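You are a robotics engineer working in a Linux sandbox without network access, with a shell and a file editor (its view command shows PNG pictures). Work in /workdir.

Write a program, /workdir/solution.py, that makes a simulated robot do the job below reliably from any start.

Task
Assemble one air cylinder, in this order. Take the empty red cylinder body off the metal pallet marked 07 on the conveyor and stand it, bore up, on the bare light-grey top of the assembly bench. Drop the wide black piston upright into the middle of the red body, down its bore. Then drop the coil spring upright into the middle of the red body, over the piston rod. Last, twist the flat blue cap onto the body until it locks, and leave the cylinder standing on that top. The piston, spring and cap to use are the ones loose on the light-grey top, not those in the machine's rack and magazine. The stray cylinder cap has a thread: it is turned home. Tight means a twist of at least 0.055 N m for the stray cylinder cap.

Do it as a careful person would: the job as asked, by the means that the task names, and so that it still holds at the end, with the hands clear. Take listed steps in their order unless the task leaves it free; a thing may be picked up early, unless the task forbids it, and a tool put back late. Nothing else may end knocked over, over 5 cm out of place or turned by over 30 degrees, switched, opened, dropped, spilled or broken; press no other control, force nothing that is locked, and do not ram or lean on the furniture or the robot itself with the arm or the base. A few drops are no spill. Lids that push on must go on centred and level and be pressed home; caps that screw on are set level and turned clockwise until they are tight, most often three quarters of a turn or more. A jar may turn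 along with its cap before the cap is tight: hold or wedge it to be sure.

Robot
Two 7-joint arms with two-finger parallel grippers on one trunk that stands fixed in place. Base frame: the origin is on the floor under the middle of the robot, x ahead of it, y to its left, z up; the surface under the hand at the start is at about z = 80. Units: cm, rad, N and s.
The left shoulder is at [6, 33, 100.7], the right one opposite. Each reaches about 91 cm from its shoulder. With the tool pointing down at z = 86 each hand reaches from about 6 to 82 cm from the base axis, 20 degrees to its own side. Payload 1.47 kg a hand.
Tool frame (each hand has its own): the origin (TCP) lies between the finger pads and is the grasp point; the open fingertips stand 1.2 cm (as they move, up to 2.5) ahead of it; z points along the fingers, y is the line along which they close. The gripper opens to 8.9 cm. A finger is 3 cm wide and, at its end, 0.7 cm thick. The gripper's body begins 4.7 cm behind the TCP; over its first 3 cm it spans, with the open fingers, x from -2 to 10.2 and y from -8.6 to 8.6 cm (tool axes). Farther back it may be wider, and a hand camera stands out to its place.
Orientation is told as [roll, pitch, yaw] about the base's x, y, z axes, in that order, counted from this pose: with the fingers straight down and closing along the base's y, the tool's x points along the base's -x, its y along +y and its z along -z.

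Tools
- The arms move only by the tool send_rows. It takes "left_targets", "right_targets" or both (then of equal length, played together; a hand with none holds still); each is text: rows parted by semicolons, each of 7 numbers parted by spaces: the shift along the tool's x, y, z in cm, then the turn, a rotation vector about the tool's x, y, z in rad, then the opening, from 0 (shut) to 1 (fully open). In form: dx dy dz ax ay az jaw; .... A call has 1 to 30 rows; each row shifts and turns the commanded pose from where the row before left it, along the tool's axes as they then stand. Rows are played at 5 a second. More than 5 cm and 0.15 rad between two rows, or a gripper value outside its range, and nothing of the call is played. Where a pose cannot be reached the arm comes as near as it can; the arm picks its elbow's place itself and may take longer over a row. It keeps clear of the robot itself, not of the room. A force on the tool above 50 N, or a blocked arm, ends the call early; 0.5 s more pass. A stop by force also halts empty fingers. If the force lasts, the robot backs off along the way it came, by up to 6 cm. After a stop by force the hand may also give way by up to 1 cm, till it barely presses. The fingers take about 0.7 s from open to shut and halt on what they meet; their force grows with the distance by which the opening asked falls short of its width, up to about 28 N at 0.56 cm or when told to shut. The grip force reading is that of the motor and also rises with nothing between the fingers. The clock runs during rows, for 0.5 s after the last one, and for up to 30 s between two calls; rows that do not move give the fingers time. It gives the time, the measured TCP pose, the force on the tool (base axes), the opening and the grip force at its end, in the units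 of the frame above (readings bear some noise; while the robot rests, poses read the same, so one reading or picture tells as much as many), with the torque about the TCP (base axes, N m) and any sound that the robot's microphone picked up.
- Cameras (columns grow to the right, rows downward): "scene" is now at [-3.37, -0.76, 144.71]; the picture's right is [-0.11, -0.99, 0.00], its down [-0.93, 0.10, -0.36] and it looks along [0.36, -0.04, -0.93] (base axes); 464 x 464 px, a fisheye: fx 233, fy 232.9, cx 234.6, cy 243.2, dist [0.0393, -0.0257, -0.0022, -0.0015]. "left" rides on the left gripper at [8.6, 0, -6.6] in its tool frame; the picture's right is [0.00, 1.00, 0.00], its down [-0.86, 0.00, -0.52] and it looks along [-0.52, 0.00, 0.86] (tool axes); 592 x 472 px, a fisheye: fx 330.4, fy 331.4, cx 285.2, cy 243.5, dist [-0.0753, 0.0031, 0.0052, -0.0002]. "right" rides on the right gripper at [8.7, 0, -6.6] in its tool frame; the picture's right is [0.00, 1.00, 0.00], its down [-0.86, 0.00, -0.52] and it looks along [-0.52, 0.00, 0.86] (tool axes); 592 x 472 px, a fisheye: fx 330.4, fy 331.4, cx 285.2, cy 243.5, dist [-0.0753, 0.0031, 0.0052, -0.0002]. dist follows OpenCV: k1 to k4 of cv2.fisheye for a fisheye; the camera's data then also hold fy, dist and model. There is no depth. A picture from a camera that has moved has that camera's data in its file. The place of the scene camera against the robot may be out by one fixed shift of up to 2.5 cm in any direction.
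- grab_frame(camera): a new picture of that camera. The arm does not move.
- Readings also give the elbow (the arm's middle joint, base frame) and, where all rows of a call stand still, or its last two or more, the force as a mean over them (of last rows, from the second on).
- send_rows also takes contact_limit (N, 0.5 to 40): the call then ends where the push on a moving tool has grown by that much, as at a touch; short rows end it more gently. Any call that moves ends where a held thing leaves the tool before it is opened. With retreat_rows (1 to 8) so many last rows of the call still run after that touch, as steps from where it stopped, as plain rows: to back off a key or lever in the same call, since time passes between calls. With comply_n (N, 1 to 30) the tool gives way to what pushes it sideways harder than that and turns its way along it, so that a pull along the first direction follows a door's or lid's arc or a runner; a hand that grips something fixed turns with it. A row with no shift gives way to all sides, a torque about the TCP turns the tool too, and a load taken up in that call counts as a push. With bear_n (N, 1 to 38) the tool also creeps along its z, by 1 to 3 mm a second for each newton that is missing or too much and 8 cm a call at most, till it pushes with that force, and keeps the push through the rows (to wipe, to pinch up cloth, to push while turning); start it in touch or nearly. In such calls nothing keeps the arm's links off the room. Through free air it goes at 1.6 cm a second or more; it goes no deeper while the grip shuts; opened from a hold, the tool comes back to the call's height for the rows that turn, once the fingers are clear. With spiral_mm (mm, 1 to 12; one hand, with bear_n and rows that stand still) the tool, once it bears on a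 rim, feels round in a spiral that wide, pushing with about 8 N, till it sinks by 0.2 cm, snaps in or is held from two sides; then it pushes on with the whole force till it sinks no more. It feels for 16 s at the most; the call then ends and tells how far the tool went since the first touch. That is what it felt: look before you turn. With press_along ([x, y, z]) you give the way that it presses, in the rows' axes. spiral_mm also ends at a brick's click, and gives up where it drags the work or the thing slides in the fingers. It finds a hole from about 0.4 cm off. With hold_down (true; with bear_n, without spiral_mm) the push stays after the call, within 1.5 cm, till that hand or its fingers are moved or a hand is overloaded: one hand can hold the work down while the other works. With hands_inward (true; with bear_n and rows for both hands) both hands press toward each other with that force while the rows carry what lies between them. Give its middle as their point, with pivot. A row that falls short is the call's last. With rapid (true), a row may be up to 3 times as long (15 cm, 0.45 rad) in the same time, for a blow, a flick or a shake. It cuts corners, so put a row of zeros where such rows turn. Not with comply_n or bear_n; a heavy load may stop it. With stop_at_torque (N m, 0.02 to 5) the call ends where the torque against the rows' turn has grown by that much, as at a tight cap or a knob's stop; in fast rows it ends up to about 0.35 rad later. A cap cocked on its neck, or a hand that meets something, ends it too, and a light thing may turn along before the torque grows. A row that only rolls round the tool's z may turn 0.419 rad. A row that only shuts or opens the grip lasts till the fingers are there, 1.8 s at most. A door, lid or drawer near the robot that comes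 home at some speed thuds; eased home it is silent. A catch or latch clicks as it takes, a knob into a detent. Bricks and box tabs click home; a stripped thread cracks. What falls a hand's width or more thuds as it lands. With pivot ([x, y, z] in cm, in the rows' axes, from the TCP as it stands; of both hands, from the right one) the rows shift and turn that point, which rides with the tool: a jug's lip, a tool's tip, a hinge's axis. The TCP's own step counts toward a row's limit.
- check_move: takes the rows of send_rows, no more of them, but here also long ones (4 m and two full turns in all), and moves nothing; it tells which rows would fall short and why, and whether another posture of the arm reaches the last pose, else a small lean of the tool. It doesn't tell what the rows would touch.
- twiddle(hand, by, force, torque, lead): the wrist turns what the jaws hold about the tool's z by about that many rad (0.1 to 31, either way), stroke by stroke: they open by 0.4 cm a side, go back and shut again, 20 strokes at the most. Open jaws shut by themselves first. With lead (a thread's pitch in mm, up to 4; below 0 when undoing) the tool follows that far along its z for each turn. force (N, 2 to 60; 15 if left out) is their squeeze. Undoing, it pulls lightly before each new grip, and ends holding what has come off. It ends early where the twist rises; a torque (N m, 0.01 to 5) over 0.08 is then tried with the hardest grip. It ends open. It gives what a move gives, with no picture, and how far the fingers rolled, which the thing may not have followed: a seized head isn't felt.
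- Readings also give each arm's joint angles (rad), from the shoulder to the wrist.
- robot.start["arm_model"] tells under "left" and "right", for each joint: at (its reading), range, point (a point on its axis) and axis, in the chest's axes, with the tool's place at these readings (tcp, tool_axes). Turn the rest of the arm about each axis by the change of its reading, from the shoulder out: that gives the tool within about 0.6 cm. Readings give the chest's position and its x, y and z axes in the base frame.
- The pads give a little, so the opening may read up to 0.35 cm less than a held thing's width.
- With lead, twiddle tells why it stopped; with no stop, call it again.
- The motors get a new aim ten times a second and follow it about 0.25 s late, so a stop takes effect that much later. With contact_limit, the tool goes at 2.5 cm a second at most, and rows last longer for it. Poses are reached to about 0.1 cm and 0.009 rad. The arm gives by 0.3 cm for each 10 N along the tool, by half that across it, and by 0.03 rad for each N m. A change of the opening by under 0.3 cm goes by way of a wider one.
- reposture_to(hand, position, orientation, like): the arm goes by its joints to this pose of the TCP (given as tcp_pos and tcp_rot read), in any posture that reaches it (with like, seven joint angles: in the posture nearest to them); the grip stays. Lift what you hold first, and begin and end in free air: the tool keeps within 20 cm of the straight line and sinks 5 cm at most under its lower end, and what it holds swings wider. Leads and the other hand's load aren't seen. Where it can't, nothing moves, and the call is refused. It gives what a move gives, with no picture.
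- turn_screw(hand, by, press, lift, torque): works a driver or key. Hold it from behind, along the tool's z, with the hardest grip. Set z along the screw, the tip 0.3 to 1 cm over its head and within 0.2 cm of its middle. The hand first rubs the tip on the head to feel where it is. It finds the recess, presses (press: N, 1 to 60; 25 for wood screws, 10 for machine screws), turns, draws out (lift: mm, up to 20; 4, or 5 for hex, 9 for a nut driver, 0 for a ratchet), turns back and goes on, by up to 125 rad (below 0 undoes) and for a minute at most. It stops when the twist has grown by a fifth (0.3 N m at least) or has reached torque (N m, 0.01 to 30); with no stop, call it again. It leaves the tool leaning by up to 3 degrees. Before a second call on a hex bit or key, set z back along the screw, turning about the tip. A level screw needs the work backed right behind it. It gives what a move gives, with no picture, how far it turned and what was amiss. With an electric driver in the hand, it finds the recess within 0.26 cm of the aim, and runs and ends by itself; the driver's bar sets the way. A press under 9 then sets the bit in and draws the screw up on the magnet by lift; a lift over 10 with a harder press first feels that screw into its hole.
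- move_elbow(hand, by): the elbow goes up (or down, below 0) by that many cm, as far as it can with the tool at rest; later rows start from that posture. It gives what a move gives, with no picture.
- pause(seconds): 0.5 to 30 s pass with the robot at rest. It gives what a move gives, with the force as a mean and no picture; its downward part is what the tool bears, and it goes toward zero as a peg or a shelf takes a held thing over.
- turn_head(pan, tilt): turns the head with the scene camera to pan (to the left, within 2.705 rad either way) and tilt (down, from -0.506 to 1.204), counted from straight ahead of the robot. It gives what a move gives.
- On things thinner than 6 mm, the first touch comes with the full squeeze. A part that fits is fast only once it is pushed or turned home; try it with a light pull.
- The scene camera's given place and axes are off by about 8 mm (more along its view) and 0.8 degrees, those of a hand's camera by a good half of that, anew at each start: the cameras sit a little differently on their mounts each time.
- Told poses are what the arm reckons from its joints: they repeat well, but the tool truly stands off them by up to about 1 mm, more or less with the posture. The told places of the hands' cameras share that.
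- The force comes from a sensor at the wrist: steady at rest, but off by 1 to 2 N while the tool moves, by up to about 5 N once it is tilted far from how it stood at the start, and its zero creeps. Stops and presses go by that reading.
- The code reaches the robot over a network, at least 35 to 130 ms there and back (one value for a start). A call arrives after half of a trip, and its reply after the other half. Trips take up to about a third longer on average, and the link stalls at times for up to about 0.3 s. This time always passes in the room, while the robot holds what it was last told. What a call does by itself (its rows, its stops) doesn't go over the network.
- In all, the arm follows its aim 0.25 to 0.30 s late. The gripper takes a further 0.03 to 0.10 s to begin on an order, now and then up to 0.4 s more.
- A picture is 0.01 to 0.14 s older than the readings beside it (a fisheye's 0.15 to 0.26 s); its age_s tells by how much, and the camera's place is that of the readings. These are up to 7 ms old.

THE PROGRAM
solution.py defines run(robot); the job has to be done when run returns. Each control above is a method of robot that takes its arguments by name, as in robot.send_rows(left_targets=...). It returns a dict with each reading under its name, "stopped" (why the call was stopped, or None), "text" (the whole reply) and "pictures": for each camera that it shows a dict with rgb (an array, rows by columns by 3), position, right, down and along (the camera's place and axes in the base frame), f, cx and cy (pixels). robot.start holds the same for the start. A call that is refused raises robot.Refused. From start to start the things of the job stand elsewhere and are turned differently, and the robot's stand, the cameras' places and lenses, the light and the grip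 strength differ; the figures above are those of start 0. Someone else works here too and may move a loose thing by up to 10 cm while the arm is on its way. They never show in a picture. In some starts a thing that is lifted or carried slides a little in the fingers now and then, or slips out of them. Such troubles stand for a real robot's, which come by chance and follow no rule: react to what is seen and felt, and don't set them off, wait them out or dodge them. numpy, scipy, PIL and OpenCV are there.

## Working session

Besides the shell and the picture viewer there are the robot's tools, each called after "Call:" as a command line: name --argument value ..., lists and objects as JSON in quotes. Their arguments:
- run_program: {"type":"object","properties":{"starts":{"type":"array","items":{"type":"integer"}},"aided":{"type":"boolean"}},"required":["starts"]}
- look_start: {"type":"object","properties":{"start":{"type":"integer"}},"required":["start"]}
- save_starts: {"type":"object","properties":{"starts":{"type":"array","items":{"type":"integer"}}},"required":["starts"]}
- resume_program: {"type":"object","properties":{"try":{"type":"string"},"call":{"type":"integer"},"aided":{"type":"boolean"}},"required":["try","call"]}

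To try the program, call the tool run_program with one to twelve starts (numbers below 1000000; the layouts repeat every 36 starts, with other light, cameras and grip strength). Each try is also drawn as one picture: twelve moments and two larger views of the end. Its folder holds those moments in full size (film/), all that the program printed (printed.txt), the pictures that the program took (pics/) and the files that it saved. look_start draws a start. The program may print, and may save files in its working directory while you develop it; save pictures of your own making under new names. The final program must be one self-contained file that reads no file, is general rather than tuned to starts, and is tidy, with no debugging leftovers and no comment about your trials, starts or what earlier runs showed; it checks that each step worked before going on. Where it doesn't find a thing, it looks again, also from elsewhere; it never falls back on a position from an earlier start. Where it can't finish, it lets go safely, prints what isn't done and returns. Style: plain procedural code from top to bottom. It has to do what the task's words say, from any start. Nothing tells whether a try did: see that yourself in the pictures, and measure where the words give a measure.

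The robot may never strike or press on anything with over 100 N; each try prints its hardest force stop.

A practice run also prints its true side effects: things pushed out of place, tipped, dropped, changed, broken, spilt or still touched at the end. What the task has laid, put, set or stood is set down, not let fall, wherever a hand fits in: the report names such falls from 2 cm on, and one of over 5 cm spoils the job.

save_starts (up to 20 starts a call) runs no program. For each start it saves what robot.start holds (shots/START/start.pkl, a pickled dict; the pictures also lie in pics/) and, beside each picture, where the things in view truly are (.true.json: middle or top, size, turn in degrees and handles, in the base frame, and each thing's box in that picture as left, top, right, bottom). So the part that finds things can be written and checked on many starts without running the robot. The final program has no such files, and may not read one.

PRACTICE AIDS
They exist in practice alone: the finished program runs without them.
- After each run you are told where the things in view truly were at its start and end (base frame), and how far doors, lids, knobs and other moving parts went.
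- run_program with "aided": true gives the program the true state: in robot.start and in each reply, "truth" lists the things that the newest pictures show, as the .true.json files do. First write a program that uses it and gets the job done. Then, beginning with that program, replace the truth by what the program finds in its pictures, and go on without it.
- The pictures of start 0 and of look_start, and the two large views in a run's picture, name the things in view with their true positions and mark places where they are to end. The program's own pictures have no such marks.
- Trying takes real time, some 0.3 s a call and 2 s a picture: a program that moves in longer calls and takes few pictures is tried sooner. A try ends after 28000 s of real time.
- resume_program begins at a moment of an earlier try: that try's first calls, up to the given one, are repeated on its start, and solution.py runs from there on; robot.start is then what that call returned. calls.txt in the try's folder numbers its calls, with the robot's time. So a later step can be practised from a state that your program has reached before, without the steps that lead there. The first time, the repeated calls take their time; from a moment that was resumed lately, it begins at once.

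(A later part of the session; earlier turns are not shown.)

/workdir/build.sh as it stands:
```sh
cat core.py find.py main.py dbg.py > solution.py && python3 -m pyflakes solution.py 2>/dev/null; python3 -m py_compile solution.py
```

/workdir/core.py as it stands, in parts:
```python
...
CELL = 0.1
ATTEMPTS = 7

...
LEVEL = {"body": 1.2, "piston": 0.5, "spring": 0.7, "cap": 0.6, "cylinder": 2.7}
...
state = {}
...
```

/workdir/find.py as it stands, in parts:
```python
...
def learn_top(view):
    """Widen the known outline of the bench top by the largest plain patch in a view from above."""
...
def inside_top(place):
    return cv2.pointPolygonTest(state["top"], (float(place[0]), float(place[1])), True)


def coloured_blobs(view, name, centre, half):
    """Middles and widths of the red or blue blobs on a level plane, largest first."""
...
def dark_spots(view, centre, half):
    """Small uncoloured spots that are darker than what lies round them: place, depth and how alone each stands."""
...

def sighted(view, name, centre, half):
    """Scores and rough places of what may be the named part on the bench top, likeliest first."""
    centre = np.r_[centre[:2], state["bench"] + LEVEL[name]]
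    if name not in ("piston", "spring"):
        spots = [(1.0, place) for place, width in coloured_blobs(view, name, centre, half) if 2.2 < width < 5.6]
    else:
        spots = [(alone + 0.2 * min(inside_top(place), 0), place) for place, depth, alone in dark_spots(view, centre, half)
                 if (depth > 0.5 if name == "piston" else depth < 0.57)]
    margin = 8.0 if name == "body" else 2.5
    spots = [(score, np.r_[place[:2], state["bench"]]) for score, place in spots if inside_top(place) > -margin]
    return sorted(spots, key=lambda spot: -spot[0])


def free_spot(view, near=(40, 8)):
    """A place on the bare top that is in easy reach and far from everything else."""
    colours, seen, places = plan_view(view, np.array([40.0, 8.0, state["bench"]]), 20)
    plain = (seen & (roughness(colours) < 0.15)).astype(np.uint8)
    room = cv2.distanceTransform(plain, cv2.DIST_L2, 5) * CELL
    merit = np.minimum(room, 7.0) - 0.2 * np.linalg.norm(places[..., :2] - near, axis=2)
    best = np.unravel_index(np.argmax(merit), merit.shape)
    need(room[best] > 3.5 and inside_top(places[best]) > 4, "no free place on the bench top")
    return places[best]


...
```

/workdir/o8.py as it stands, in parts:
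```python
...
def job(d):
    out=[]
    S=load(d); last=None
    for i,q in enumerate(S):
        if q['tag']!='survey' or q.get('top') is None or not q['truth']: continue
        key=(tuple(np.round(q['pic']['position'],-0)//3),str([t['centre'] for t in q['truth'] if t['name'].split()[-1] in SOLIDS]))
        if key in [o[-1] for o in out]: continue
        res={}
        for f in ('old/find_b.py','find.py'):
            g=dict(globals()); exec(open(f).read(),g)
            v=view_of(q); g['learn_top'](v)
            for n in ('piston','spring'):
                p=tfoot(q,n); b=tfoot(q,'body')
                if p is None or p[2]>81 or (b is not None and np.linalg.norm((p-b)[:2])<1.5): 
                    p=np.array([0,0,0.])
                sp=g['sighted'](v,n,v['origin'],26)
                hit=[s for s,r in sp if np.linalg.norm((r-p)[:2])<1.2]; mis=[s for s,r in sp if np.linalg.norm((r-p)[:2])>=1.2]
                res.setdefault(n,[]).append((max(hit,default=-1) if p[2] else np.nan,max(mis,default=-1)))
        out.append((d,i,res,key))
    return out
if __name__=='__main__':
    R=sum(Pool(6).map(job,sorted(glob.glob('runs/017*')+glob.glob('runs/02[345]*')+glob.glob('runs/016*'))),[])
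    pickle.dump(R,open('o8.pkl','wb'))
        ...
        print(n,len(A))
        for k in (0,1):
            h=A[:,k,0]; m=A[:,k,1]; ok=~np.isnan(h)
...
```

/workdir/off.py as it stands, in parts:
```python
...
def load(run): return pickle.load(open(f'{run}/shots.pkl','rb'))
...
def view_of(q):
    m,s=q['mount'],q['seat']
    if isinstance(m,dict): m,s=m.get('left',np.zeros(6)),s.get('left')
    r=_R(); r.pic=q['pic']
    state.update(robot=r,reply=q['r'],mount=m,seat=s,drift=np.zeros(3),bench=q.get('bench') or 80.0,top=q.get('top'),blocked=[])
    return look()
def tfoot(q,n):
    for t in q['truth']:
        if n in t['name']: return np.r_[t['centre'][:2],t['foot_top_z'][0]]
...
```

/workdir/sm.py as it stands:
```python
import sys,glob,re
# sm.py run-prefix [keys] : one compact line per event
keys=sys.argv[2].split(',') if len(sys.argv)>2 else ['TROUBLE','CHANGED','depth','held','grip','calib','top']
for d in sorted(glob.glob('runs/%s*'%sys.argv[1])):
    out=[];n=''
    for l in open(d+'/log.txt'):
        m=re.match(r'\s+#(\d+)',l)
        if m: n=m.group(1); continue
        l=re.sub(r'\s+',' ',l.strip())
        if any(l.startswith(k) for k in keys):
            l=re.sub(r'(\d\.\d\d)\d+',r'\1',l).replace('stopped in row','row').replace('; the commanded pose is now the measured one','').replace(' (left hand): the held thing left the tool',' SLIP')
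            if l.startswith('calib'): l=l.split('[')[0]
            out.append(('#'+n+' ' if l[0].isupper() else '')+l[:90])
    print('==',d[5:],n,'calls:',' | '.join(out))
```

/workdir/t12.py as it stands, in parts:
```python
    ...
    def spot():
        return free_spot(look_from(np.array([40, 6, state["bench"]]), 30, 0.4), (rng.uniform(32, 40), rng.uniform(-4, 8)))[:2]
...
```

View /workdir/v/a.png

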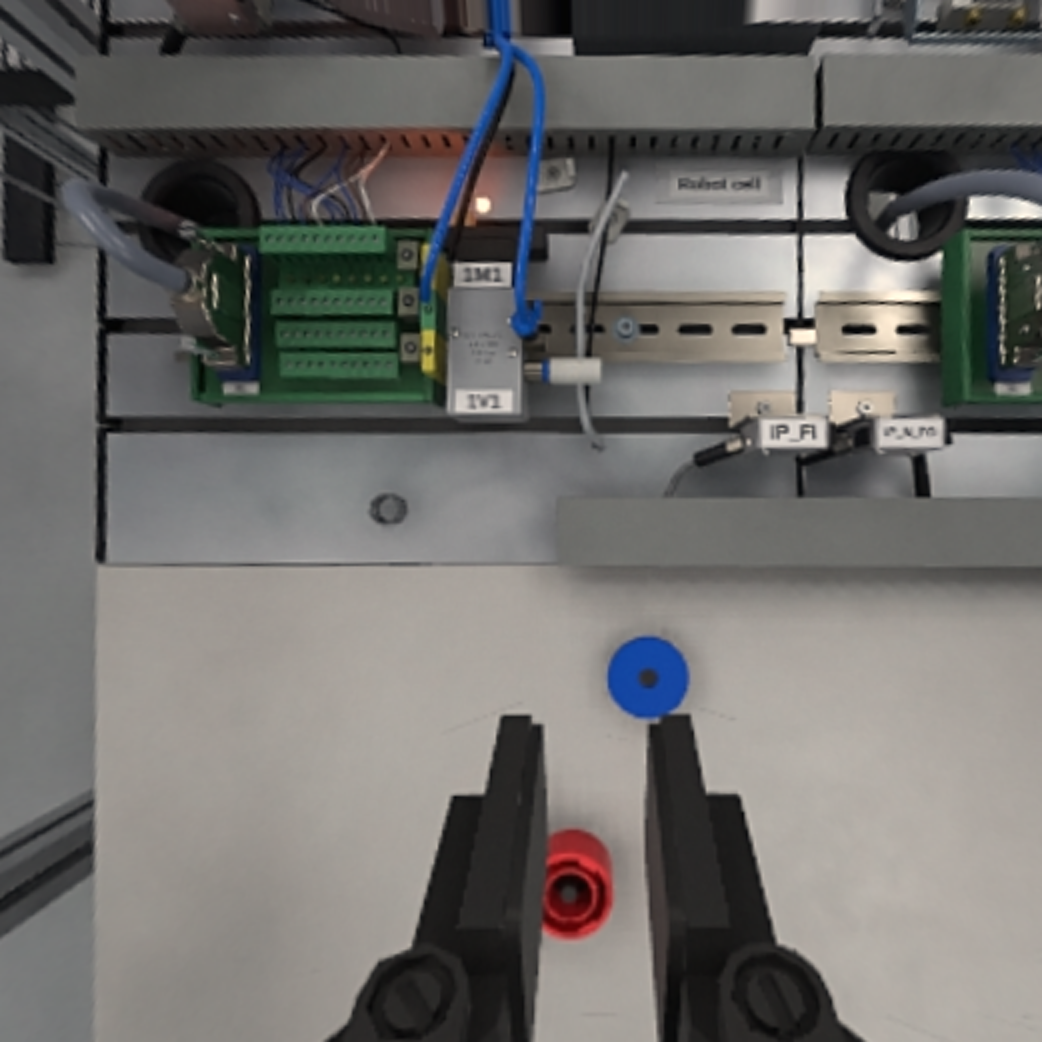

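```bash
cd /workdir; python3 - <<'E'
s=open('find.py').read()
a=s.index('def sighted(');b=s.index('def free_spot')
s=s[:a]+'''def sighted(view, name, centre, half):
    """Scores and rough places of what may be the named part on the bench top or just beside it, likeliest first."""
    centre = np.r_[centre[:2], state["bench"] + LEVEL[name]]
    if name in ("piston", "spring"):
        spots = [(alone, place) for place, depth, alone in dark_spots(view, centre, half)
                 if (depth > 0.5 if name == "piston" else depth < 0.57)]
    else:
        spots = [(1.0, place) for place, width in coloured_blobs(view, name, centre, half) if 2.2 < width < 5.6]
    spots = [(score + np.clip(0.2 * inside_top(place), -0.3, 0), np.r_[place[:2], state["bench"]])
             for score, place in spots if inside_top(place) > -6.5]
    return sorted(spots, key=lambda spot: -spot[0])


'''+s[b:]
open('find.py','w').write(s)
E
sh build.sh; sed -i "s#('old/find_b.py','find.py')#('find.py',)#; s#glob.glob('runs/017\*')+glob.glob('runs/02\[345\]\*')+glob.glob('runs/016\*')#glob.glob('runs/017*')+glob.glob('runs/02[36]*')+glob.glob('runs/016*')#; s#for k in (0,1)#for k in (0,)#; s#Pool(6)#Pool(2)#" o8.py; python3 o8.py; cat > o9.py <<'E'
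from off import *
exec(open('find.py').read())
R=pickle.load(open('o8.pkl','rb'))
for d,i,res,key in R:
    if res['piston'][0][1]>0.2 or res['spring'][0][1]>0.45:
        q=load(d)[i]; v=view_of(q); learn_top(v)
        print(d[5:],i,[(n,[(round(float(s),2),r[:2].round(1).tolist(),round(inside_top(r),1)) for s,r in sighted(v,n,v['origin'],26)[:2]]) for n in ('piston','spring')])
import glob
for d in sorted(glob.glob('runs/02[36]*')):
    for i,q in enumerate(load(d)):
        if q['tag']=='survey' and q.get('top') is not None:
            v=view_of(q); learn_top(v)
            for n in ('cap','body'):
                p=tfoot(q,n)
                for s,r in sighted(v,n,v['origin'],26):
                    if p is None or np.linalg.norm((r-p)[:2])>2: print('false',n,d,i,s,r,p)
E
python3 o9.py
```

```text
piston 197
 hits [-1.   -1.   -1.   -1.   -1.   -1.   -1.   -1.    0.1   0.11  0.14  0.23  0.43  0.47  0.5   0.5   0.58  0.75  0.76  0.78  0.78  0.8 ] 
  miss [ 0.9   0.21  0.19  0.18  0.15  0.08  0.03  0.02  0.   -0.01 -0.02 -0.02 -0.03 -0.04 -0.05 -0.05] outranked 7
spring 197
 hits [-1. -1. -1. -1. -1. -1. -1. -1. -1. -1. -1. -1. -1. -1. -1. -1. -1. -1. -1. -1. -1. -1.] 
  miss [0.84 0.55 0.54 0.53 0.52 0.49 0.49 0.45 0.43 0.42 0.42 0.41 0.41 0.41 0.41 0.39] outranked 38
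016_start18 11 [('piston', [(0.86, [51.3, 22.3], 0.3)]), ('spring', [(0.49, [55.1, 24.8], -4.3), (0.34, [56.6, 1.9], -3.2)])]
016_start18 18 [('piston', [(0.15, [57.9, -15.7], -5.7)]), ('spring', [(0.52, [55.5, 24.5], -2.1), (0.44, [54.1, 5.2], -0.3)])]
017_start1015 23 [('piston', [(-0.05, [60.5, 24.1], -6.4)]), ('spring', [(0.54, [55.2, 24.4], -1.2), (0.51, [51.5, 3.5], 2.4)])]
017_start1023 16 [('piston', [(0.43, [53.0, -6.8], 0.3)]), ('spring', [(0.55, [55.5, 24.5], -1.3), (0.12, [39.8, 25.3], -0.2)])]
017_start1023 30 [('piston', []), ('spring', [(0.53, [55.5, 24.5], -1.4), (0.14, [39.8, 25.3], -0.2)])]
017_start1024 11 [('piston', [(-0.28, [60.6, 25.4], -6.4), (-0.32, [58.9, -4.5], -5.8)]), ('spring', [(0.49, [51.1, -10.7], 1.1), (0.2, [55.2, 25.7], -1.4)])]
023_start1020 13 [('piston', [(-0.29, [54.1, -31.3], -2.5)]), ('spring', [(0.84, [36.8, -11.0], 15.8), (0.84, [27.1, 18.7], 6.4)])]
026_start1025 24 [('piston', [(0.9, [26.6, 18.5], 7.2), (-0.15, [23.8, 25.8], -0.1)]), ('spring', [(0.89, [26.7, 18.4], 7.3), (0.29, [55.3, 25.3], -0.9)])]
026_start1026 28 [('piston', [(0.21, [57.9, -15.7], -5.5)]), ('spring', [(0.33, [56.6, 10.7], -3.1), (0.27, [58.0, -15.6], -5.6)])]
```

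```bash
cd /workdir; sed -i 's/else depth < 0.57)/else depth < 0.66)/' find.py; sed -i 's/^ATTEMPTS = 7/ATTEMPTS = 10/' core.py; sh build.sh; cat > ev.sh <<'E'
for d in runs/$1*; do python3 sm.py ${d#runs/} TROUBLE,fallen,depth | sed 's/ | /\n/g' | grep -v "^depth (0) 1\|^depth 2\.[01]\|fallen over \[\|fallen end" | cut -c1-90 | uniq | head -${2:-14} | tr '\n' '|'; echo; done
E
python3 -c "print([n%36 for n in (1026,1035,1036,1037,1038,1039,1040,1041,1042,1043,1044,1045)])"
```

```text
[18, 27, 28, 29, 30, 31, 32, 33, 34, 35, 0, 1]
```

Call:
run_program --starts '[1026,1035,1036,1037,1038,1039,1040,1041,1042,1043,1044,1045]' --aided true

```text
start 1026: the program ran to its end; ended at 206 s after 139 calls; force stops 0; side effects: none; picture: runs/027_start1026/film.png
truly, at the start (base frame, cm): wide-bore cylinder body middle [64.8, 36.5, 98.1], turned -78.0 degrees; bench top top [36.5, -37.3, 80.0], turned -90.0 degrees; wide piston middle [51.5, 22.5, 81.0], turned -35.0 degrees; coil spring middle [54.4, 4.9, 80.7], turned 124.0 degrees; stray cylinder cap middle [48.5, -2.3, 80.4], turned -90.0 degrees
truly, at the end (base frame, cm): wide-bore cylinder body middle [42.3, 7.9, 81.2], turned -101.0 degrees; bench top top [36.5, -37.3, 80.0], turned -90.0 degrees; wide piston middle [42.2, 7.8, 81.3], turned -30.0 degrees; stray cylinder cap middle [42.3, 7.9, 82.5], turned -2.0 degrees; gauge lever middle [60.6, -47.3, 94.0], turned to -0.0 degrees (shut 0.0, open 55.0); right plug front thumb screw middle [63.4, -18.8, 86.0], turned to 0.0 degrees (shut 0.0, open 270.0); gauge zero key middle [66.0, -51.7, 96.1], slid to -0.0 (shut 0.0, open 0.3); right signal plug middle [65.7, -18.8, 85.1], turned -90.0 degrees; right signal cable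 middle [69.1, -16.1, 86.2]; right plug rear thumb screw middle [68.0, -18.8, 86.0], turned to 0.0 degrees (shut 0.0, open 270.0)
truly, parts that move: gauge lever turns from 0 (shut) to 55 (open) degrees: -0 at the start, -0 to -0 on the way, -0 at the end; left plug front thumb screw turns from 0 (shut) to 270 (open) degrees: 0 at the start, 0 to 0 on the way, 0 at the end; left plug rear thumb screw turns from 0 (shut) to 270 (open) degrees: 0 at the start, 0 to 0 on the way, 0 at the end; right plug front thumb screw turns from 0 (shut) to 270 (open) degrees: 0 at the start, 0 to 0 on the way, 0 at the end; right plug rear thumb screw turns from 0 (shut) to 270 (open) degrees: 0 at the start, 0 to 0 on the way, 0 at the end; spring shuttle slides from 0 (shut) to 76 (open) mm: 0 at the start, 0 to 0 on the way, 0 at the end; left clamp knob turns from 0 (shut) to 90 (open) degrees: 0 at the start, 0 to 0 on the way, 0 at the end; stopper pin slides from 0 (shut) to 17 (open) mm: 0 at the start, 0 to 0 on the way, 0 at the end
The cylinder is assembled.

start 1035: the program ran to its end; ended at 204 s after 139 calls; force stops 0; side effects: none; picture: runs/027_start1035/film.png
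truly, at the start (base frame, cm): wide-bore cylinder body middle [64.8, 36.5, 98.1], turned -78.0 degrees; bench top top [36.5, -37.3, 80.0], turned -90.0 degrees; wide piston middle [49.4, 4.7, 81.0], turned -110.0 degrees; coil spring middle [34.1, 5.7, 80.7], turned 86.0 degrees; stray cylinder cap middle [48.5, -2.3, 80.4], turned -90.0 degrees; right plug front thumb screw middle [63.4, -18.8, 86.0], turned to 0.0 degrees (shut 0.0, open 270.0)
truly, at the end (base frame, cm): wide-bore cylinder body middle [42.6, 7.8, 81.2], turned -101.0 degrees; bench top top [36.5, -37.3, 80.0], turned -90.0 degrees; wide piston middle [42.7, 7.7, 81.3], turned -92.0 degrees; stray cylinder cap middle [42.6, 7.8, 82.5], turned -11.0 degrees; gauge lever middle [60.6, -47.3, 94.0], turned to -0.0 degrees (shut 0.0, open 55.0); right plug front thumb screw middle [63.4, -18.8, 86.0], turned to 0.0 degrees (shut 0.0, open 270.0); gauge zero key middle [66.0, -51.7, 96.1], slid to -0.0 (shut 0.0, open 0.3); right signal plug middle [65.7, -18.8, 85.1], turned -90.0 degrees; right signal cable middle [69.1, -16.1, 86.2]; right plug rear thumb screw middle [68.0, -18.8, 86.0], turned to 0.0 degrees (shut 0.0, open 270.0)
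truly, parts that move: right plug front thumb screw turns from 0 (shut) to 270 (open) degrees: 0 at the start, 0 to 0 on the way, 0 at the end; gauge lever turns from 0 (shut) to 55 (open) degrees: -0 at the start, -0 to -0 on the way, -0 at the end; left plug front thumb screw turns from 0 (shut) to 270 (open) degrees: 0 at the start, 0 to 0 on the way, 0 at the end; left plug rear thumb screw turns from 0 (shut) to 270 (open) degrees: 0 at the start, 0 to 0 on the way, 0 at the end; right plug rear thumb screw turns from 0 (shut) to 270 (open) degrees: 0 at the start, 0 to 0 on the way, 0 at the end; spring shuttle slides from 0 (shut) to 76 (open) mm: 0 at the start, 0 to 0 on the way, 0 at the end; stopper pin slides from 0 (shut) to 17 (open) mm: 0 at the start, 0 to 0 on the way, 0 at the end; left clamp knob turns from 0 (shut) to 90 (open) degrees: 0 at the start, 0 to 0 on the way, 0 at the end
The cylinder is assembled.

start 1036: the program ran to its end; ended at 223 s after 138 calls; force stops 0; side effects: none; picture: runs/027_start1036/film.png
truly, at the start (base frame, cm): wide-bore cylinder body middle [64.8, 36.5, 98.1], turned -78.0 degrees; bench top top [36.5, -37.3, 80.0], turned -90.0 degrees; wide piston middle [43.6, 3.2, 81.0], turned -51.0 degrees; coil spring middle [47.6, 11.0, 80.7], turned 129.0 degrees; stray cylinder cap middle [48.5, -2.3, 80.4], turned -90.0 degrees
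truly, at the end (base frame, cm): wide-bore cylinder body middle [40.1, 15.1, 81.2], turned -102.0 degrees; bench top top [36.5, -37.3, 80.0], turned -90.0 degrees; wide piston middle [40.1, 15.1, 81.3], turned -135.0 degrees; stray cylinder cap middle [40.1, 15.1, 82.5], turned -126.0 degrees; left signal plug middle [65.7, 16.7, 85.1], turned -90.0 degrees; gauge lever middle [60.6, -47.3, 94.0], turned to -0.0 degrees (shut 0.0, open 55.0); left signal cable middle [69.0, 20.1, 85.8]; gauge zero key middle [66.0, -51.7, 96.1], slid to -0.0 (shut 0.0, open 0.3); workpiece pallet middle [70.5, 39.8, 95.4], turned -90.0 degrees
truly, parts that move: gauge lever turns from 0 (shut) to 55 (open) degrees: -0 at the start, -0 to -0 on the way, -0 at the end; right plug front thumb screw turns from 0 (shut) to 270 (open) degrees: 0 at the start, 0 to 0 on the way, 0 at the end; left plug front thumb screw turns from 0 (shut) to 270 (open) degrees: 0 at the start, 0 to 0 on the way, 0 at the end; left plug rear thumb screw turns from 0 (shut) to 270 (open) degrees: 0 at the start, 0 to 0 on the way, 0 at the end; right plug rear thumb screw turns from 0 (shut) to 270 (open) degrees: 0 at the start, 0 to 0 on the way, 0 at the end; spring shuttle slides from 0 (shut) to 76 (open) mm: 0 at the start, 0 to 0 on the way, 0 at the end; stopper pin slides from 0 (shut) to 17 (open) mm: 0 at the start, 0 to 0 on the way, 0 at the end; left clamp knob turns from 0 (shut) to 90 (open) degrees: 0 at the start, 0 to 0 on the way, 0 at the end
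The cylinder is assembled.

start 1037: the program ran to its end; ended at 220 s after 153 calls; force stops 0; side effects: none; picture: runs/027_start1037/film.png
truly, at the start (base frame, cm): wide-bore cylinder body middle [64.8, 36.5, 98.1], turned -78.0 degrees; bench top top [36.5, -37.3, 80.0], turned -90.0 degrees; wide piston middle [44.2, 7.0, 81.0], turned -112.0 degrees; coil spring middle [33.3, 21.1, 80.7], turned -104.0 degrees; stray cylinder cap middle [48.5, -2.3, 80.4], turned -90.0 degrees; right signal plug middle [65.7, -18.8, 85.1], turned -90.0 degrees; right signal cable middle [69.1, -16.1, 86.2]
truly, at the end (base frame, cm): wide-bore cylinder body middle [40.6, 14.4, 81.2], turned -101.0 degrees; bench top top [36.5, -37.3, 80.0], turned -90.0 degrees; wide piston middle [40.6, 14.5, 81.3], turned -136.0 degrees; stray cylinder cap middle [40.6, 14.4, 82.5], turned -11.0 degrees; left signal plug middle [65.7, 16.7, 85.1], turned -90.0 degrees; left signal cable middle [69.0, 20.1, 85.8]; gauge lever middle [60.6, -47.3, 94.0], turned to -0.0 degrees (shut 0.0, open 55.0); gauge zero key middle [66.0, -51.7, 96.1], slid to -0.0 (shut 0.0, open 0.3); workpiece pallet middle [70.5, 39.8, 95.4], turned -90.0 degrees
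truly, parts that move: gauge lever turns from 0 (shut) to 55 (open) degrees: -0 at the start, -0 to -0 on the way, -0 at the end; left plug front thumb screw turns from 0 (shut) to 270 (open) degrees: 0 at the start, 0 to 0 on the way, 0 at the end; left plug rear thumb screw turns from 0 (shut) to 270 (open) degrees: 0 at the start, 0 to 0 on the way, 0 at the end; right plug front thumb screw turns from 0 (shut) to 270 (open) degrees: 0 at the start, 0 to 0 on the way, 0 at the end; right plug rear thumb screw turns from 0 (shut) to 270 (open) degrees: 0 at the start, 0 to 0 on the way, 0 at the end; spring shuttle slides from 0 (shut) to 76 (open) mm: 0 at the start, 0 to 0 on the way, 0 at the end; stopper pin slides from 0 (shut) to 17 (open) mm: 0 at the start, 0 to 0 on the way, 0 at the end; left clamp knob turns from 0 (shut) to 90 (open) degrees: 0 at the start, 0 to 0 on the way, 0 at the end
drop_in: the spring has been moved
The cylinder is assembled.

start 1038: the program ran to its end; ended at 214 s after 141 calls; force stops 0; side effects: none; picture: runs/027_start1038/film.png
truly, at the start (base frame, cm): wide-bore cylinder body middle [64.8, 36.5, 98.1], turned -78.0 degrees; bench top top [36.5, -37.3, 80.0], turned -90.0 degrees; wide piston middle [31.2, 12.0, 81.0], turned -10.0 degrees; coil spring middle [29.9, -0.5, 80.7], turned 98.0 degrees; stray cylinder cap middle [48.5, -2.3, 80.4], turned -90.0 degrees
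truly, at the end (base frame, cm): wide-bore cylinder body middle [42.6, 5.4, 81.2], turned -104.0 degrees; bench top top [36.5, -37.3, 80.0], turned -90.0 degrees; wide piston middle [42.6, 5.4, 81.3], turned -25.0 degrees; stray cylinder cap middle [42.6, 5.4, 82.5], turned -12.0 degrees; gauge lever middle [60.6, -47.3, 94.0], turned to -0.0 degrees (shut 0.0, open 55.0); right plug front thumb screw middle [63.4, -18.8, 86.0], turned to 0.0 degrees (shut 0.0, open 270.0); right signal plug middle [65.7, -18.8, 85.1], turned -90.0 degrees; right signal cable middle [69.1, -16.1, 86.2]; right plug rear thumb screw middle [68.0, -18.8, 86.0], turned to 0.0 degrees (shut 0.0, open 270.0); gauge zero key middle [66.0, -51.7, 96.1], slid to -0.0 (shut 0.0, open 0.3)
truly, parts that move: gauge lever turns from 0 (shut) to 55 (open) degrees: -0 at the start, -0 to -0 on the way, -0 at the end; left plug front thumb screw turns from 0 (shut) to 270 (open) degrees: 0 at the start, 0 to 0 on the way, 0 at the end; left plug rear thumb screw turns from 0 (shut) to 270 (open) degrees: 0 at the start, 0 to 0 on the way, 0 at the end; right plug front thumb screw turns from 0 (shut) to 270 (open) degrees: 0 at the start, 0 to 0 on the way, 0 at the end; right plug rear thumb screw turns from 0 (shut) to 270 (open) degrees: 0 at the start, 0 to 0 on the way, 0 at the end; spring shuttle slides from 0 (shut) to 76 (open) mm: 0 at the start, 0 to 0 on the way, 0 at the end; stopper pin slides from 0 (shut) to 17 (open) mm: 0 at the start, 0 to 0 on the way, 0 at the end; left clamp knob turns from 0 (shut) to 90 (open) degrees: 0 at the start, 0 to 0 on the way, 0 at the end
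The cylinder is assembled.

start 1039: the program ran to its end; ended at 199 s after 137 calls; force stops 0; side effects: none; picture: runs/027_start1039/film.png
truly, at the start (base frame, cm): wide-bore cylinder body middle [69.8, 36.5, 98.1], turned -78.0 degrees; bench top top [41.5, -37.3, 80.0], turned -90.0 degrees; wide piston middle [40.0, 19.3, 81.0], turned -32.0 degrees; coil spring middle [48.5, 13.5, 80.7], turned 68.0 degrees; stray cylinder cap middle [53.5, -2.3, 80.4], turned -90.0 degrees
truly, at the end (base frame, cm): wide-bore cylinder body middle [42.3, 1.3, 81.2], turned -102.0 degrees; bench top top [41.5, -37.3, 80.0], turned -90.0 degrees; wide piston middle [42.3, 1.3, 81.3], turned -61.0 degrees; stray cylinder cap middle [42.3, 1.3, 82.5], turned -127.0 degrees; right plug front thumb screw middle [68.4, -18.8, 86.0], turned to 0.0 degrees (shut 0.0, open 270.0); gauge lever middle [65.6, -47.3, 94.0], turned to -0.0 degrees (shut 0.0, open 55.0); right signal plug middle [70.7, -18.8, 85.1], turned -90.0 degrees; right signal cable middle [74.1, -16.1, 86.2]; right plug rear thumb screw middle [73.0, -18.8, 86.0], turned to 0.0 degrees (shut 0.0, open 270.0)
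truly, parts that move: gauge lever turns from 0 (shut) to 55 (open) degrees: -0 at the start, -0 to -0 on the way, -0 at the end; left plug front thumb screw turns from 0 (shut) to 270 (open) degrees: 0 at the start, 0 to 0 on the way, 0 at the end; left plug rear thumb screw turns from 0 (shut) to 270 (open) degrees: 0 at the start, 0 to 0 on the way, 0 at the end; right plug front thumb screw turns from 0 (shut) to 270 (open) degrees: 0 at the start, 0 to 0 on the way, 0 at the end; right plug rear thumb screw turns from 0 (shut) to 270 (open) degrees: 0 at the start, 0 to 0 on the way, 0 at the end; spring shuttle slides from 0 (shut) to 76 (open) mm: 0 at the start, 0 to 0 on the way, 0 at the end; left clamp knob turns from 0 (shut) to 90 (open) degrees: 0 at the start, 0 to 0 on the way, 0 at the end; coupler strap slides from 0 (shut) to 8 (open) mm: 0 at the start, 0 to 0 on the way, 0 at the end
The cylinder is assembled.

start 1040: the program ran to its end; ended at 218 s after 149 calls; force stops 0; side effects: none; picture: runs/027_start1040/film.png
truly, at the start (base frame, cm): wide-bore cylinder body middle [64.8, 36.5, 98.1], turned -78.0 degrees; bench top top [36.5, -37.3, 80.0], turned -90.0 degrees; wide piston middle [43.3, 2.6, 81.0], turned -69.0 degrees; coil spring middle [27.9, 17.8, 80.7], turned 49.0 degrees; stray cylinder cap middle [48.5, -2.3, 80.4], turned -90.0 degrees; right plug front thumb screw middle [63.4, -18.8, 86.0], turned to 0.0 degrees (shut 0.0, open 270.0); right signal plug middle [65.7, -18.8, 85.1], turned -90.0 degrees; right signal cable middle [69.1, -16.1, 86.2]; right plug rear thumb screw middle [68.0, -18.8, 86.0], turned to 0.0 degrees (shut 0.0, open 270.0)
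truly, at the end (base frame, cm): wide-bore cylinder body middle [42.6, 10.7, 81.2], turned -102.0 degrees; bench top top [36.5, -37.3, 80.0], turned -90.0 degrees; wide piston middle [42.6, 10.7, 81.3], turned -135.0 degrees; stray cylinder cap middle [42.6, 10.7, 82.5], turned -127.0 degrees; gauge lever middle [60.6, -47.3, 94.0], turned to -0.0 degrees (shut 0.0, open 55.0); gauge zero key middle [66.0, -51.7, 96.1], slid to -0.0 (shut 0.0, open 0.3); right plug front thumb screw middle [63.4, -18.8, 86.0], turned to 0.0 degrees (shut 0.0, open 270.0); right signal plug middle [65.7, -18.8, 85.1], turned -90.0 degrees
truly, parts that move: right plug front thumb screw turns from 0 (shut) to 270 (open) degrees: 0 at the start, 0 to 0 on the way, 0 at the end; right plug rear thumb screw turns from 0 (shut) to 270 (open) degrees: 0 at the start, 0 to 0 on the way, 0 at the end; gauge lever turns from 0 (shut) to 55 (open) degrees: -0 at the start, -0 to -0 on the way, -0 at the end; gauge zero key slides from 0 (shut) to 3 (open) mm: -0 at the start, -0 to -0 on the way, -0 at the end; left plug front thumb screw turns from 0 (shut) to 270 (open) degrees: 0 at the start, 0 to 0 on the way, 0 at the end; left plug rear thumb screw turns from 0 (shut) to 270 (open) degrees: 0 at the start, 0 to 0 on the way, 0 at the end; spring shuttle slides from 0 (shut) to 76 (open) mm: 0 at the start, 0 to 0 on the way, 0 at the end; stopper pin slides from 0 (shut) to 17 (open) mm: 0 at the start, 0 to 0 on the way, 0 at the end
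drop_in: the piston has been moved
The cylinder is assembled.

start 1041: the program ran to its end; ended at 324 s after 210 calls; force stops 0; side effects: none; picture: runs/027_start1041/film.png
truly, at the start (base frame, cm): wide-bore cylinder body middle [64.7, 36.5, 98.1], turned -78.0 degrees; bench top top [36.5, -37.3, 80.0], turned -90.0 degrees; wide piston middle [45.4, 19.1, 81.0], turned 146.0 degrees; coil spring middle [47.0, -7.3, 80.7], turned 10.0 degrees; stray cylinder cap middle [48.5, -2.3, 80.4], turned -90.0 degrees; right plug front thumb screw middle [63.4, -18.8, 86.0], turned to 0.0 degrees (shut 0.0, open 270.0); right signal plug middle [65.7, -18.8, 85.1], turned -90.0 degrees; right signal cable middle [69.1, -16.1, 86.2]
truly, at the end (base frame, cm): wide-bore cylinder body middle [42.3, 5.4, 81.2], turned -101.0 degrees; bench top top [36.5, -37.3, 80.0], turned -90.0 degrees; wide piston middle [42.3, 5.4, 81.3], turned 117.0 degrees; stray cylinder cap middle [42.3, 5.4, 82.5], turned -150.0 degrees; gauge lever middle [60.7, -47.2, 94.0], turned to -0.0 degrees (shut 0.0, open 55.0); right plug front thumb screw middle [63.4, -18.8, 86.0], turned to 0.0 degrees (shut 0.0, open 270.0); right signal plug middle [65.7, -18.8, 85.1], turned -90.0 degrees; right signal cable middle [69.1, -16.1, 86.2]; gauge zero key middle [66.0, -51.7, 96.1], slid to -0.0 (shut 0.0, open 0.3); right plug rear thumb screw middle [68.0, -18.8, 86.0], turned to 0.0 degrees (shut 0.0, open 270.0)
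truly, parts that move: right plug front thumb screw turns from 0 (shut) to 270 (open) degrees: 0 at the start, 0 to 0 on the way, 0 at the end; gauge lever turns from 0 (shut) to 55 (open) degrees: -0 at the start, -0 to -0 on the way, -0 at the end; left plug front thumb screw turns from 0 (shut) to 270 (open) degrees: 0 at the start, 0 to 0 on the way, 0 at the end; left plug rear thumb screw turns from 0 (shut) to 270 (open) degrees: 0 at the start, 0 to 0 on the way, 0 at the end; right plug rear thumb screw turns from 0 (shut) to 270 (open) degrees: 0 at the start, 0 to 0 on the way, 0 at the end; spring shuttle slides from 0 (shut) to 76 (open) mm: 0 at the start, 0 to 0 on the way, 0 at the end; left clamp knob turns from 0 (shut) to 90 (open) degrees: 0 at the start, 0 to 0 on the way, 0 at the end; stopper pin slides from 0 (shut) to 17 (open) mm: 0 at the start, 0 to 0 on the way, 0 at the end
drop_in: the spring is not in the fingers
drop_in: the spring had fallen over
drop_in: the spring had fallen over
The cylinder is assembled.

start 1042: the program ran to its end; ended at 208 s after 134 calls; force stops 0; side effects: none; picture: runs/027_start1042/film.png
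truly, at the start (base frame, cm): wide-bore cylinder body middle [69.8, 36.5, 98.1], turned -78.0 degrees; bench top top [41.5, -37.3, 80.0], turned -90.0 degrees; wide piston middle [57.9, 20.2, 81.0], turned 169.0 degrees; coil spring middle [33.8, 11.8, 80.7], turned -27.0 degrees; stray cylinder cap middle [53.5, -2.3, 80.4], turned -90.0 degrees; right plug front thumb screw middle [68.4, -18.8, 86.0], turned to 0.0 degrees (shut 0.0, open 270.0)
truly, at the end (base frame, cm): wide-bore cylinder body middle [42.2, 13.2, 81.2], turned -100.0 degrees; bench top top [41.5, -37.3, 80.0], turned -90.0 degrees; wide piston middle [42.2, 13.2, 81.3], turned -162.0 degrees; stray cylinder cap middle [42.2, 13.2, 82.5], turned -114.0 degrees; left signal plug middle [70.7, 16.7, 85.1], turned -90.0 degrees; left signal cable middle [74.0, 20.1, 85.8]; gauge lever middle [65.6, -47.3, 94.0], turned to -0.0 degrees (shut 0.0, open 55.0)
truly, parts that move: right plug front thumb screw turns from 0 (shut) to 270 (open) degrees: 0 at the start, 0 to 0 on the way, 0 at the end; gauge lever turns from 0 (shut) to 55 (open) degrees: -0 at the start, -0 to -0 on the way, -0 at the end; left plug front thumb screw turns from 0 (shut) to 270 (open) degrees: 0 at the start, 0 to 0 on the way, 0 at the end; left plug rear thumb screw turns from 0 (shut) to 270 (open) degrees: 0 at the start, 0 to 0 on the way, 0 at the end; right plug rear thumb screw turns from 0 (shut) to 270 (open) degrees: 0 at the start, 0 to 0 on the way, 0 at the end; spring shuttle slides from 0 (shut) to 76 (open) mm: 0 at the start, 0 to 0 on the way, 0 at the end; left clamp knob turns from 0 (shut) to 90 (open) degrees: 0 at the start, 0 to 0 on the way, 0 at the end; coupler strap slides from 0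 (shut) to 8 (open) mm: 0 at the start, 0 to 0 on the way, 0 at the end
The cylinder is assembled.

start 1043: the program ran to its end; ended at 322 s after 206 calls; force stops 0; side effects: none; picture: runs/027_start1043/film.png
truly, at the start (base frame, cm): wide-bore cylinder body middle [64.8, 36.5, 98.1], turned -78.0 degrees; bench top top [36.5, -37.3, 80.0], turned -90.0 degrees; wide piston middle [43.1, 1.1, 81.0], turned -32.0 degrees; coil spring middle [39.4, 2.4, 80.7], turned 110.0 degrees; stray cylinder cap middle [48.5, -2.3, 80.4], turned -90.0 degrees
truly, at the end (base frame, cm): wide-bore cylinder body middle [31.7, -0.8, 81.2], turned -37.0 degrees; bench top top [36.5, -37.3, 80.0], turned -90.0 degrees; wide piston middle [31.8, -0.8, 81.3], turned -61.0 degrees; stray cylinder cap middle [31.7, -0.8, 82.5], turned -104.0 degrees; gauge lever middle [60.6, -47.3, 94.0], turned to -0.0 degrees (shut 0.0, open 55.0); gauge zero key middle [66.0, -51.7, 96.1], slid to -0.0 (shut 0.0, open 0.3); right plug front thumb screw middle [63.4, -18.8, 86.0], turned to 0.0 degrees (shut 0.0, open 270.0)
truly, parts that move: gauge lever turns from 0 (shut) to 55 (open) degrees: -0 at the start, -0 to -0 on the way, -0 at the end; left plug front thumb screw turns from 0 (shut) to 270 (open) degrees: 0 at the start, 0 to 0 on the way, 0 at the end; left plug rear thumb screw turns from 0 (shut) to 270 (open) degrees: 0 at the start, 0 to 0 on the way, 0 at the end; right plug front thumb screw turns from 0 (shut) to 270 (open) degrees: 0 at the start, 0 to 0 on the way, 0 at the end; right plug rear thumb screw turns from 0 (shut) to 270 (open) degrees: 0 at the start, 0 to 0 on the way, 0 at the end; spring shuttle slides from 0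 (shut) to 76 (open) mm: 0 at the start, 0 to 0 on the way, 0 at the end; left clamp knob turns from 0 (shut) to 90 (open) degrees: 0 at the start, 0 to 0 on the way, 0 at the end; stopper pin slides from 0 (shut) to 17 (open) mm: 0 at the start, 0 to 0 on the way, 0 at the end
stand_body: the body is not in the fingers
stand_body: the body had fallen over
drop_in: the spring is not in the fingers
The cylinder is assembled.

start 1044: the program ran to its end; ended at 228 s after 151 calls; force stops 0; side effects: none; picture: runs/027_start1044/film.png
truly, at the start (base frame, cm): wide-bore cylinder body middle [64.8, 36.5, 98.1], turned -78.0 degrees; bench top top [36.5, -37.3, 80.0], turned -90.0 degrees; wide piston middle [49.5, 2.5, 81.0], turned -52.0 degrees; coil spring middle [45.6, -6.7, 80.7], turned 93.0 degrees; stray cylinder cap middle [48.5, -2.3, 80.4], turned -90.0 degrees; right plug front thumb screw middle [63.4, -18.8, 86.0], turned to 0.0 degrees (shut 0.0, open 270.0)
truly, at the end (base frame, cm): wide-bore cylinder body middle [42.1, 12.5, 81.2], turned -101.0 degrees; bench top top [36.5, -37.3, 80.0], turned -90.0 degrees; wide piston middle [42.0, 12.5, 81.3], turned -62.0 degrees; stray cylinder cap middle [42.1, 12.5, 82.5], turned -11.0 degrees; left signal plug middle [65.7, 16.7, 85.1], turned -90.0 degrees; gauge lever middle [60.6, -47.3, 94.0], turned to -0.0 degrees (shut 0.0, open 55.0); gauge zero key middle [66.0, -51.7, 96.1], slid to -0.0 (shut 0.0, open 0.3); right plug front thumb screw middle [63.4, -18.8, 86.0], turned to 0.0 degrees (shut 0.0, open 270.0); workpiece pallet middle [70.5, 39.8, 95.4], turned -90.0 degrees
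truly, parts that move: right plug front thumb screw turns from 0 (shut) to 270 (open) degrees: 0 at the start, 0 to 0 on the way, 0 at the end; gauge lever turns from 0 (shut) to 55 (open) degrees: -0 at the start, -0 to -0 on the way, -0 at the end; left plug front thumb screw turns from 0 (shut) to 270 (open) degrees: 0 at the start, 0 to 0 on the way, 0 at the end; left plug rear thumb screw turns from 0 (shut) to 270 (open) degrees: 0 at the start, 0 to 0 on the way, 0 at the end; right plug rear thumb screw turns from 0 (shut) to 270 (open) degrees: 0 at the start, 0 to 0 on the way, 0 at the end; spring shuttle slides from 0 (shut) to 76 (open) mm: 0 at the start, 0 to 0 on the way, 0 at the end; stopper pin slides from 0 (shut) to 17 (open) mm: 0 at the start, 0 to 0 on the way, 0 at the end; left clamp knob turns from 0 (shut) to 90 (open) degrees: 0 at the start, 0 to 0 on the way, 0 at the end
drop_in: the spring has been moved
The cylinder is assembled.

start 1045: the program ran to its end; ended at 199 s after 136 calls; force stops 0; side effects: none; picture: runs/027_start1045/film.png
truly, at the start (base frame, cm): wide-bore cylinder body middle [64.8, 36.5, 98.1], turned -78.0 degrees; bench top top [36.5, -37.3, 80.0], turned -90.0 degrees; wide piston middle [43.9, 11.2, 81.0], turned 154.0 degrees; coil spring middle [39.8, -14.1, 80.7], turned 161.0 degrees; stray cylinder cap middle [48.5, -2.3, 80.4], turned -90.0 degrees
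truly, at the end (base frame, cm): bench top top [36.5, -37.3, 80.0], turned -90.0 degrees; wide piston middle [41.2, 2.8, 81.3], turned 123.0 degrees; stray cylinder cap middle [41.1, 2.7, 82.5], turned -126.0 degrees; gauge lever middle [60.6, -47.3, 94.0], turned to -0.0 degrees (shut 0.0, open 55.0); right plug front thumb screw middle [63.4, -18.8, 86.0], turned to 0.0 degrees (shut 0.0, open 270.0); right signal plug middle [65.7, -18.8, 85.1], turned -90.0 degrees; right signal cable middle [69.1, -16.1, 86.2]; right plug rear thumb screw middle [68.0, -18.8, 86.0], turned to 0.0 degrees (shut 0.0, open 270.0); gauge zero key middle [66.0, -51.7, 96.1], slid to -0.0 (shut 0.0, open 0.3)
truly, parts that move: gauge lever turns from 0 (shut) to 55 (open) degrees: -0 at the start, -0 to -0 on the way, -0 at the end; left plug front thumb screw turns from 0 (shut) to 270 (open) degrees: 0 at the start, 0 to 0 on the way, 0 at the end; left plug rear thumb screw turns from 0 (shut) to 270 (open) degrees: 0 at the start, 0 to 0 on the way, 0 at the end; right plug front thumb screw turns from 0 (shut) to 270 (open) degrees: 0 at the start, 0 to 0 on the way, 0 at the end; right plug rear thumb screw turns from 0 (shut) to 270 (open) degrees: 0 at the start, 0 to 0 on the way, 0 at the end; spring shuttle slides from 0 (shut) to 76 (open) mm: 0 at the start, 0 to 0 on the way, 0 at the end; stopper pin slides from 0 (shut) to 17 (open) mm: 0 at the start, 0 to 0 on the way, 0 at the end; left clamp knob turns from 0 (shut) to 90 (open) degrees: 0 at the start, 0 to 0 on the way, 0 at the end
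The cylinder is assembled.
```

```bash
cd /workdir; sh ev.sh 027
```

```text
== 027_start1026 139 calls: depth (0) 2.42|depth (1) 1.28|
== 027_start1035 139 calls: depth (0) 2.4|depth (1) 1.26|
== 027_start1036 138 calls: depth (0) 1.17|
== 027_start1037 153 calls: depth (0) 2.42|depth (1) 1.26|#79 TROUBLE the spring has been moved|
== 027_start1038 141 calls: depth (0) 2.42|depth (1) 1.29|
== 027_start1039 137 calls: depth (0) 2.43|depth (1) 1.24|
== 027_start1040 149 calls: #52 TROUBLE the piston has been moved|
== 027_start1041 210 calls: depth (0) 1.34|#81 TROUBLE the spring is not in the fingers|fallen spring [47.35 -5.71 -0.29] 0.83 (1.57, 0.7, 0.75)|#109 TROUBLE the spring had fallen over|fallen spring [37.70 2.89 1.99] 0.85 (1.57, 0.7, 0.75)|#136 TROUBLE the spring had fallen over|
== 027_start1042 134 calls: depth (0) 1.24|depth 2.49|
== 027_start1043 206 calls: #37 TROUBLE the body is not in the fingers|fallen body [31.14 10.91 2.02] 0.29 (1.57, 1.23, 2.0)|fallen body [31.17 10.83 0.47] 1.0 (3.14, 1.23, 1.23)|#66 TROUBLE the body had fallen over|#134 TROUBLE the spring is not in the fingers|
== 027_start1044 151 calls: depth (0) 1.26|#75 TROUBLE the spring has been moved|depth (0) 2.38|depth (1) 1.74|
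== 027_start1045 136 calls: depth (0) 1.28|
```

```bash
cd /workdir; sed -n '/^fallen spring/,/TROUBLE/p' runs/027_start1041/log.txt | grep -v "pic " | cut -c1-150 | sed 's/ T \[[^]]*\]//' | head -26;  sed -n '/^fallen end/,/TROUBLE/p' runs/027_start1043/log.txt | grep -v "pic " | cut -c1-150 | sed 's/ T \[[^]]*\]//' | tail -9; sed -n 20,24p runs/026_start1026/calls.txt | cut -c1-150
```

```text
fallen spring [47.351 -5.714 -0.297] 0.83 (1.5707963267948966, 0.7, 0.75)
  #95 148.9 send l [34.68, 6.09, 100.54] [0.002, 0.396, 3.14] F [0.4, 0.7, 0.3] g 8.87 0.0 
  #97 151.4 send l [49.33, -6.17, 88.06] [0.002, 0.0, 2.848] F [-0.1, 0.5, 0.0] g 4.52 0.1 
fallen over [47.47  -5.679  1.296] 0.77
  #99 155.2 send l [46.92, -7.47, 88.1] [0.0, -0.002, 1.291] F [-0.1, 0.3, -0.2] g 4.52 0.1 
fallen over [47.387 -5.682  1.262] 0.78
fallen end (array([47.387, -5.682,  4.404]), np.float64(0.7837837837837838))
  #101 157.0 send l [47.16, -6.17, 86.23] [-0.002, -0.002, 1.3] F [0.2, 0.3, 0.2] g 2.72 0.1 
  #102 159.1 send l [47.2, -6.22, 82.79] [-0.002, -0.002, 1.3] F [0.4, 0.3, 0.0] g 2.72 0.0 
  #103 160.1 send l [47.21, -6.22, 82.79] [-0.002, -0.002, 1.3] F [0.4, 0.2, -0.1] g 1.48 28.2 
own [-0.658  0.022  2.06 ]
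  #104 161.6 send l [47.21, -6.19, 87.75] [0.005, 0.0, 1.291] F [0.4, 0.3, 0.0] g 1.48 27.5 
      in hand spring [-0.62 -0.03  2.05] tilt 90 [47.4, -5.6, 85.7]
  #105 163.7 send l [32.38, 0.52, 88.97] [-0.009, -0.007, 0.401] F [-0.2, 0.1, -0.2] g 1.48 28.3 
      in hand spring [-0.67  0.03  1.87] tilt 90 [33.0, 0.8, 87.1]
  #106 166.2 send l [34.62, 1.5, 84.9] [0.005, 1.202, 0.41] F [-0.4, 0.3, 0.0] g 1.48 28.2 
      in hand spring [-0.66  0.01  1.91] tilt 159 [33.2, 0.9, 83.6]
  #107 167.7 send l [34.63, 1.5, 84.65] [0.01, 1.199, 0.414] F [-0.2, 0.6, 1.0] g 1.48 27.6 stopped in row 4 (left hand): TOUCH
      in hand spring [-0.6   0.01  1.9 ] tilt 159 [33.2, 0.9, 83.4]
  #108 168.8 send l [34.52, 1.52, 84.67] [0.01, 1.199, 0.414] F [0.1, 0.8, 0.7] g 2.45 0.0 
      CHANGED spring ([33.2, 0.9, 83.4], 159) ([37.7, 2.9, 80.8], 90)
  #109 169.9 send l [34.56, 1.5, 86.7] [0.009, 1.198, 0.414] F [-0.1, 0.6, 0.0] g 2.45 0.0 
TROUBLE the spring had fallen over
fallen spring [37.706  2.893  1.994] 0.85 (1.5707963267948966, 0.7, 0.75)
  #122 192.7 send l [34.69, 6.16, 100.58] [0.0, 0.394, 3.135] F [0.6, 0.2, -0.2] g 8.87 0.0 
  #124 195.7 send l [38.62, 1.17, 88.01] [0.0, 0.005, 2.002] F [0.0, 0.3, 0.0] g 4.56 0.0 
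      in hand body [-0.63 -0.04  1.91] tilt 180 [31.3, 0.3, 87.0]
  #63 104.4 send l [32.75, 1.03, 84.81] [-0.004, 1.201, 0.391] F [-0.3, -0.3, -0.3] g 3.99 26.2 
      in hand body [-0.6   0.03  1.79] tilt 111 [31.4, 0.5, 83.6]
  #64 107.6 send l [32.79, 1.12, 83.52] [-0.005, 1.204, 0.391] F [-0.1, 0.1, 0.5] g 3.99 26.8 stopped in row 13 (left hand): TOU
      in hand body [-0.59 -0.03  1.86] tilt 111 [31.4, 0.5, 82.3]
  #65 108.6 send l [32.79, 1.12, 83.52] [-0.005, 1.204, 0.391] F [0.0, 0.2, -0.1] g 5.01 0.1 
      CHANGED body ([31.4, 0.5, 82.3], 111) ([35.4, 3.2, 81.2], 0)
  #66 109.7 send l [32.79, 1.11, 85.53] [-0.004, 1.202, 0.394] F [-0.2, 0.2, -0.3] g 5.01 0.0 
TROUBLE the body had fallen over
20 28.7 s grab_frame
21 30.8 s send_rows
22 30.9 s grab_frame
23 33.0 s send_rows
24 35.9 s send_rows
```

Call:
resume_program --try "026_start1026" --call 24 --aided true

```text
start 1026: the program ran to its end; ended at 247 s after 146 calls; force stops 0; side effects: none; picture: runs/028_start1026/film.png
truly, at the start (base frame, cm): wide-bore cylinder body middle [64.8, 36.5, 98.1], turned -78.0 degrees; bench top top [36.5, -37.3, 80.0], turned -90.0 degrees; wide piston middle [51.5, 22.5, 81.0], turned -35.0 degrees; coil spring middle [54.4, 4.9, 80.7], turned 124.0 degrees; stray cylinder cap middle [48.5, -2.3, 80.4], turned -90.0 degrees
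truly, at the end (base frame, cm): wide-bore cylinder body middle [42.6, 7.4, 81.2], turned -104.0 degrees; bench top top [36.5, -37.3, 80.0], turned -90.0 degrees; wide piston middle [42.5, 7.5, 81.3], turned -26.0 degrees; stray cylinder cap middle [42.6, 7.4, 82.5], turned -12.0 degrees; gauge lever middle [60.6, -47.3, 94.0], turned to -0.0 degrees (shut 0.0, open 55.0); right plug front thumb screw middle [63.4, -18.8, 86.0], turned to 0.0 degrees (shut 0.0, open 270.0); right signal plug middle [65.7, -18.8, 85.1], turned -90.0 degrees; right signal cable middle [69.1, -16.1, 86.2]; gauge zero key middle [66.0, -51.7, 96.1], slid to -0.0 (shut 0.0, open 0.3); right plug rear thumb screw middle [68.0, -18.8, 86.0], turned to 0.0 degrees (shut 0.0, open 270.0)
truly, parts that move: gauge lever turns from 0 (shut) to 55 (open) degrees: -0 at the start, -0 to -0 on the way, -0 at the end; spring shuttle slides from 0 (shut) to 76 (open) mm: 0 at the start, 0 to 0 on the way, 0 at the end; left plug front thumb screw turns from 0 (shut) to 270 (open) degrees: 0 at the start, 0 to 0 on the way, 0 at the end; left plug rear thumb screw turns from 0 (shut) to 270 (open) degrees: 0 at the start, 0 to 0 on the way, 0 at the end; right plug front thumb screw turns from 0 (shut) to 270 (open) degrees: 0 at the start, 0 to 0 on the way, 0 at the end; right plug rear thumb screw turns from 0 (shut) to 270 (open) degrees: 0 at the start, 0 to 0 on the way, 0 at the end; left clamp knob turns from 0 (shut) to 90 (open) degrees: 0 at the start, 0 to 0 on the way, 0 at the end; stopper pin slides from 0 (shut) to 17 (open) mm: 0 at the start, 0 to 0 on the way, 0 at the end
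The cylinder is assembled.
```

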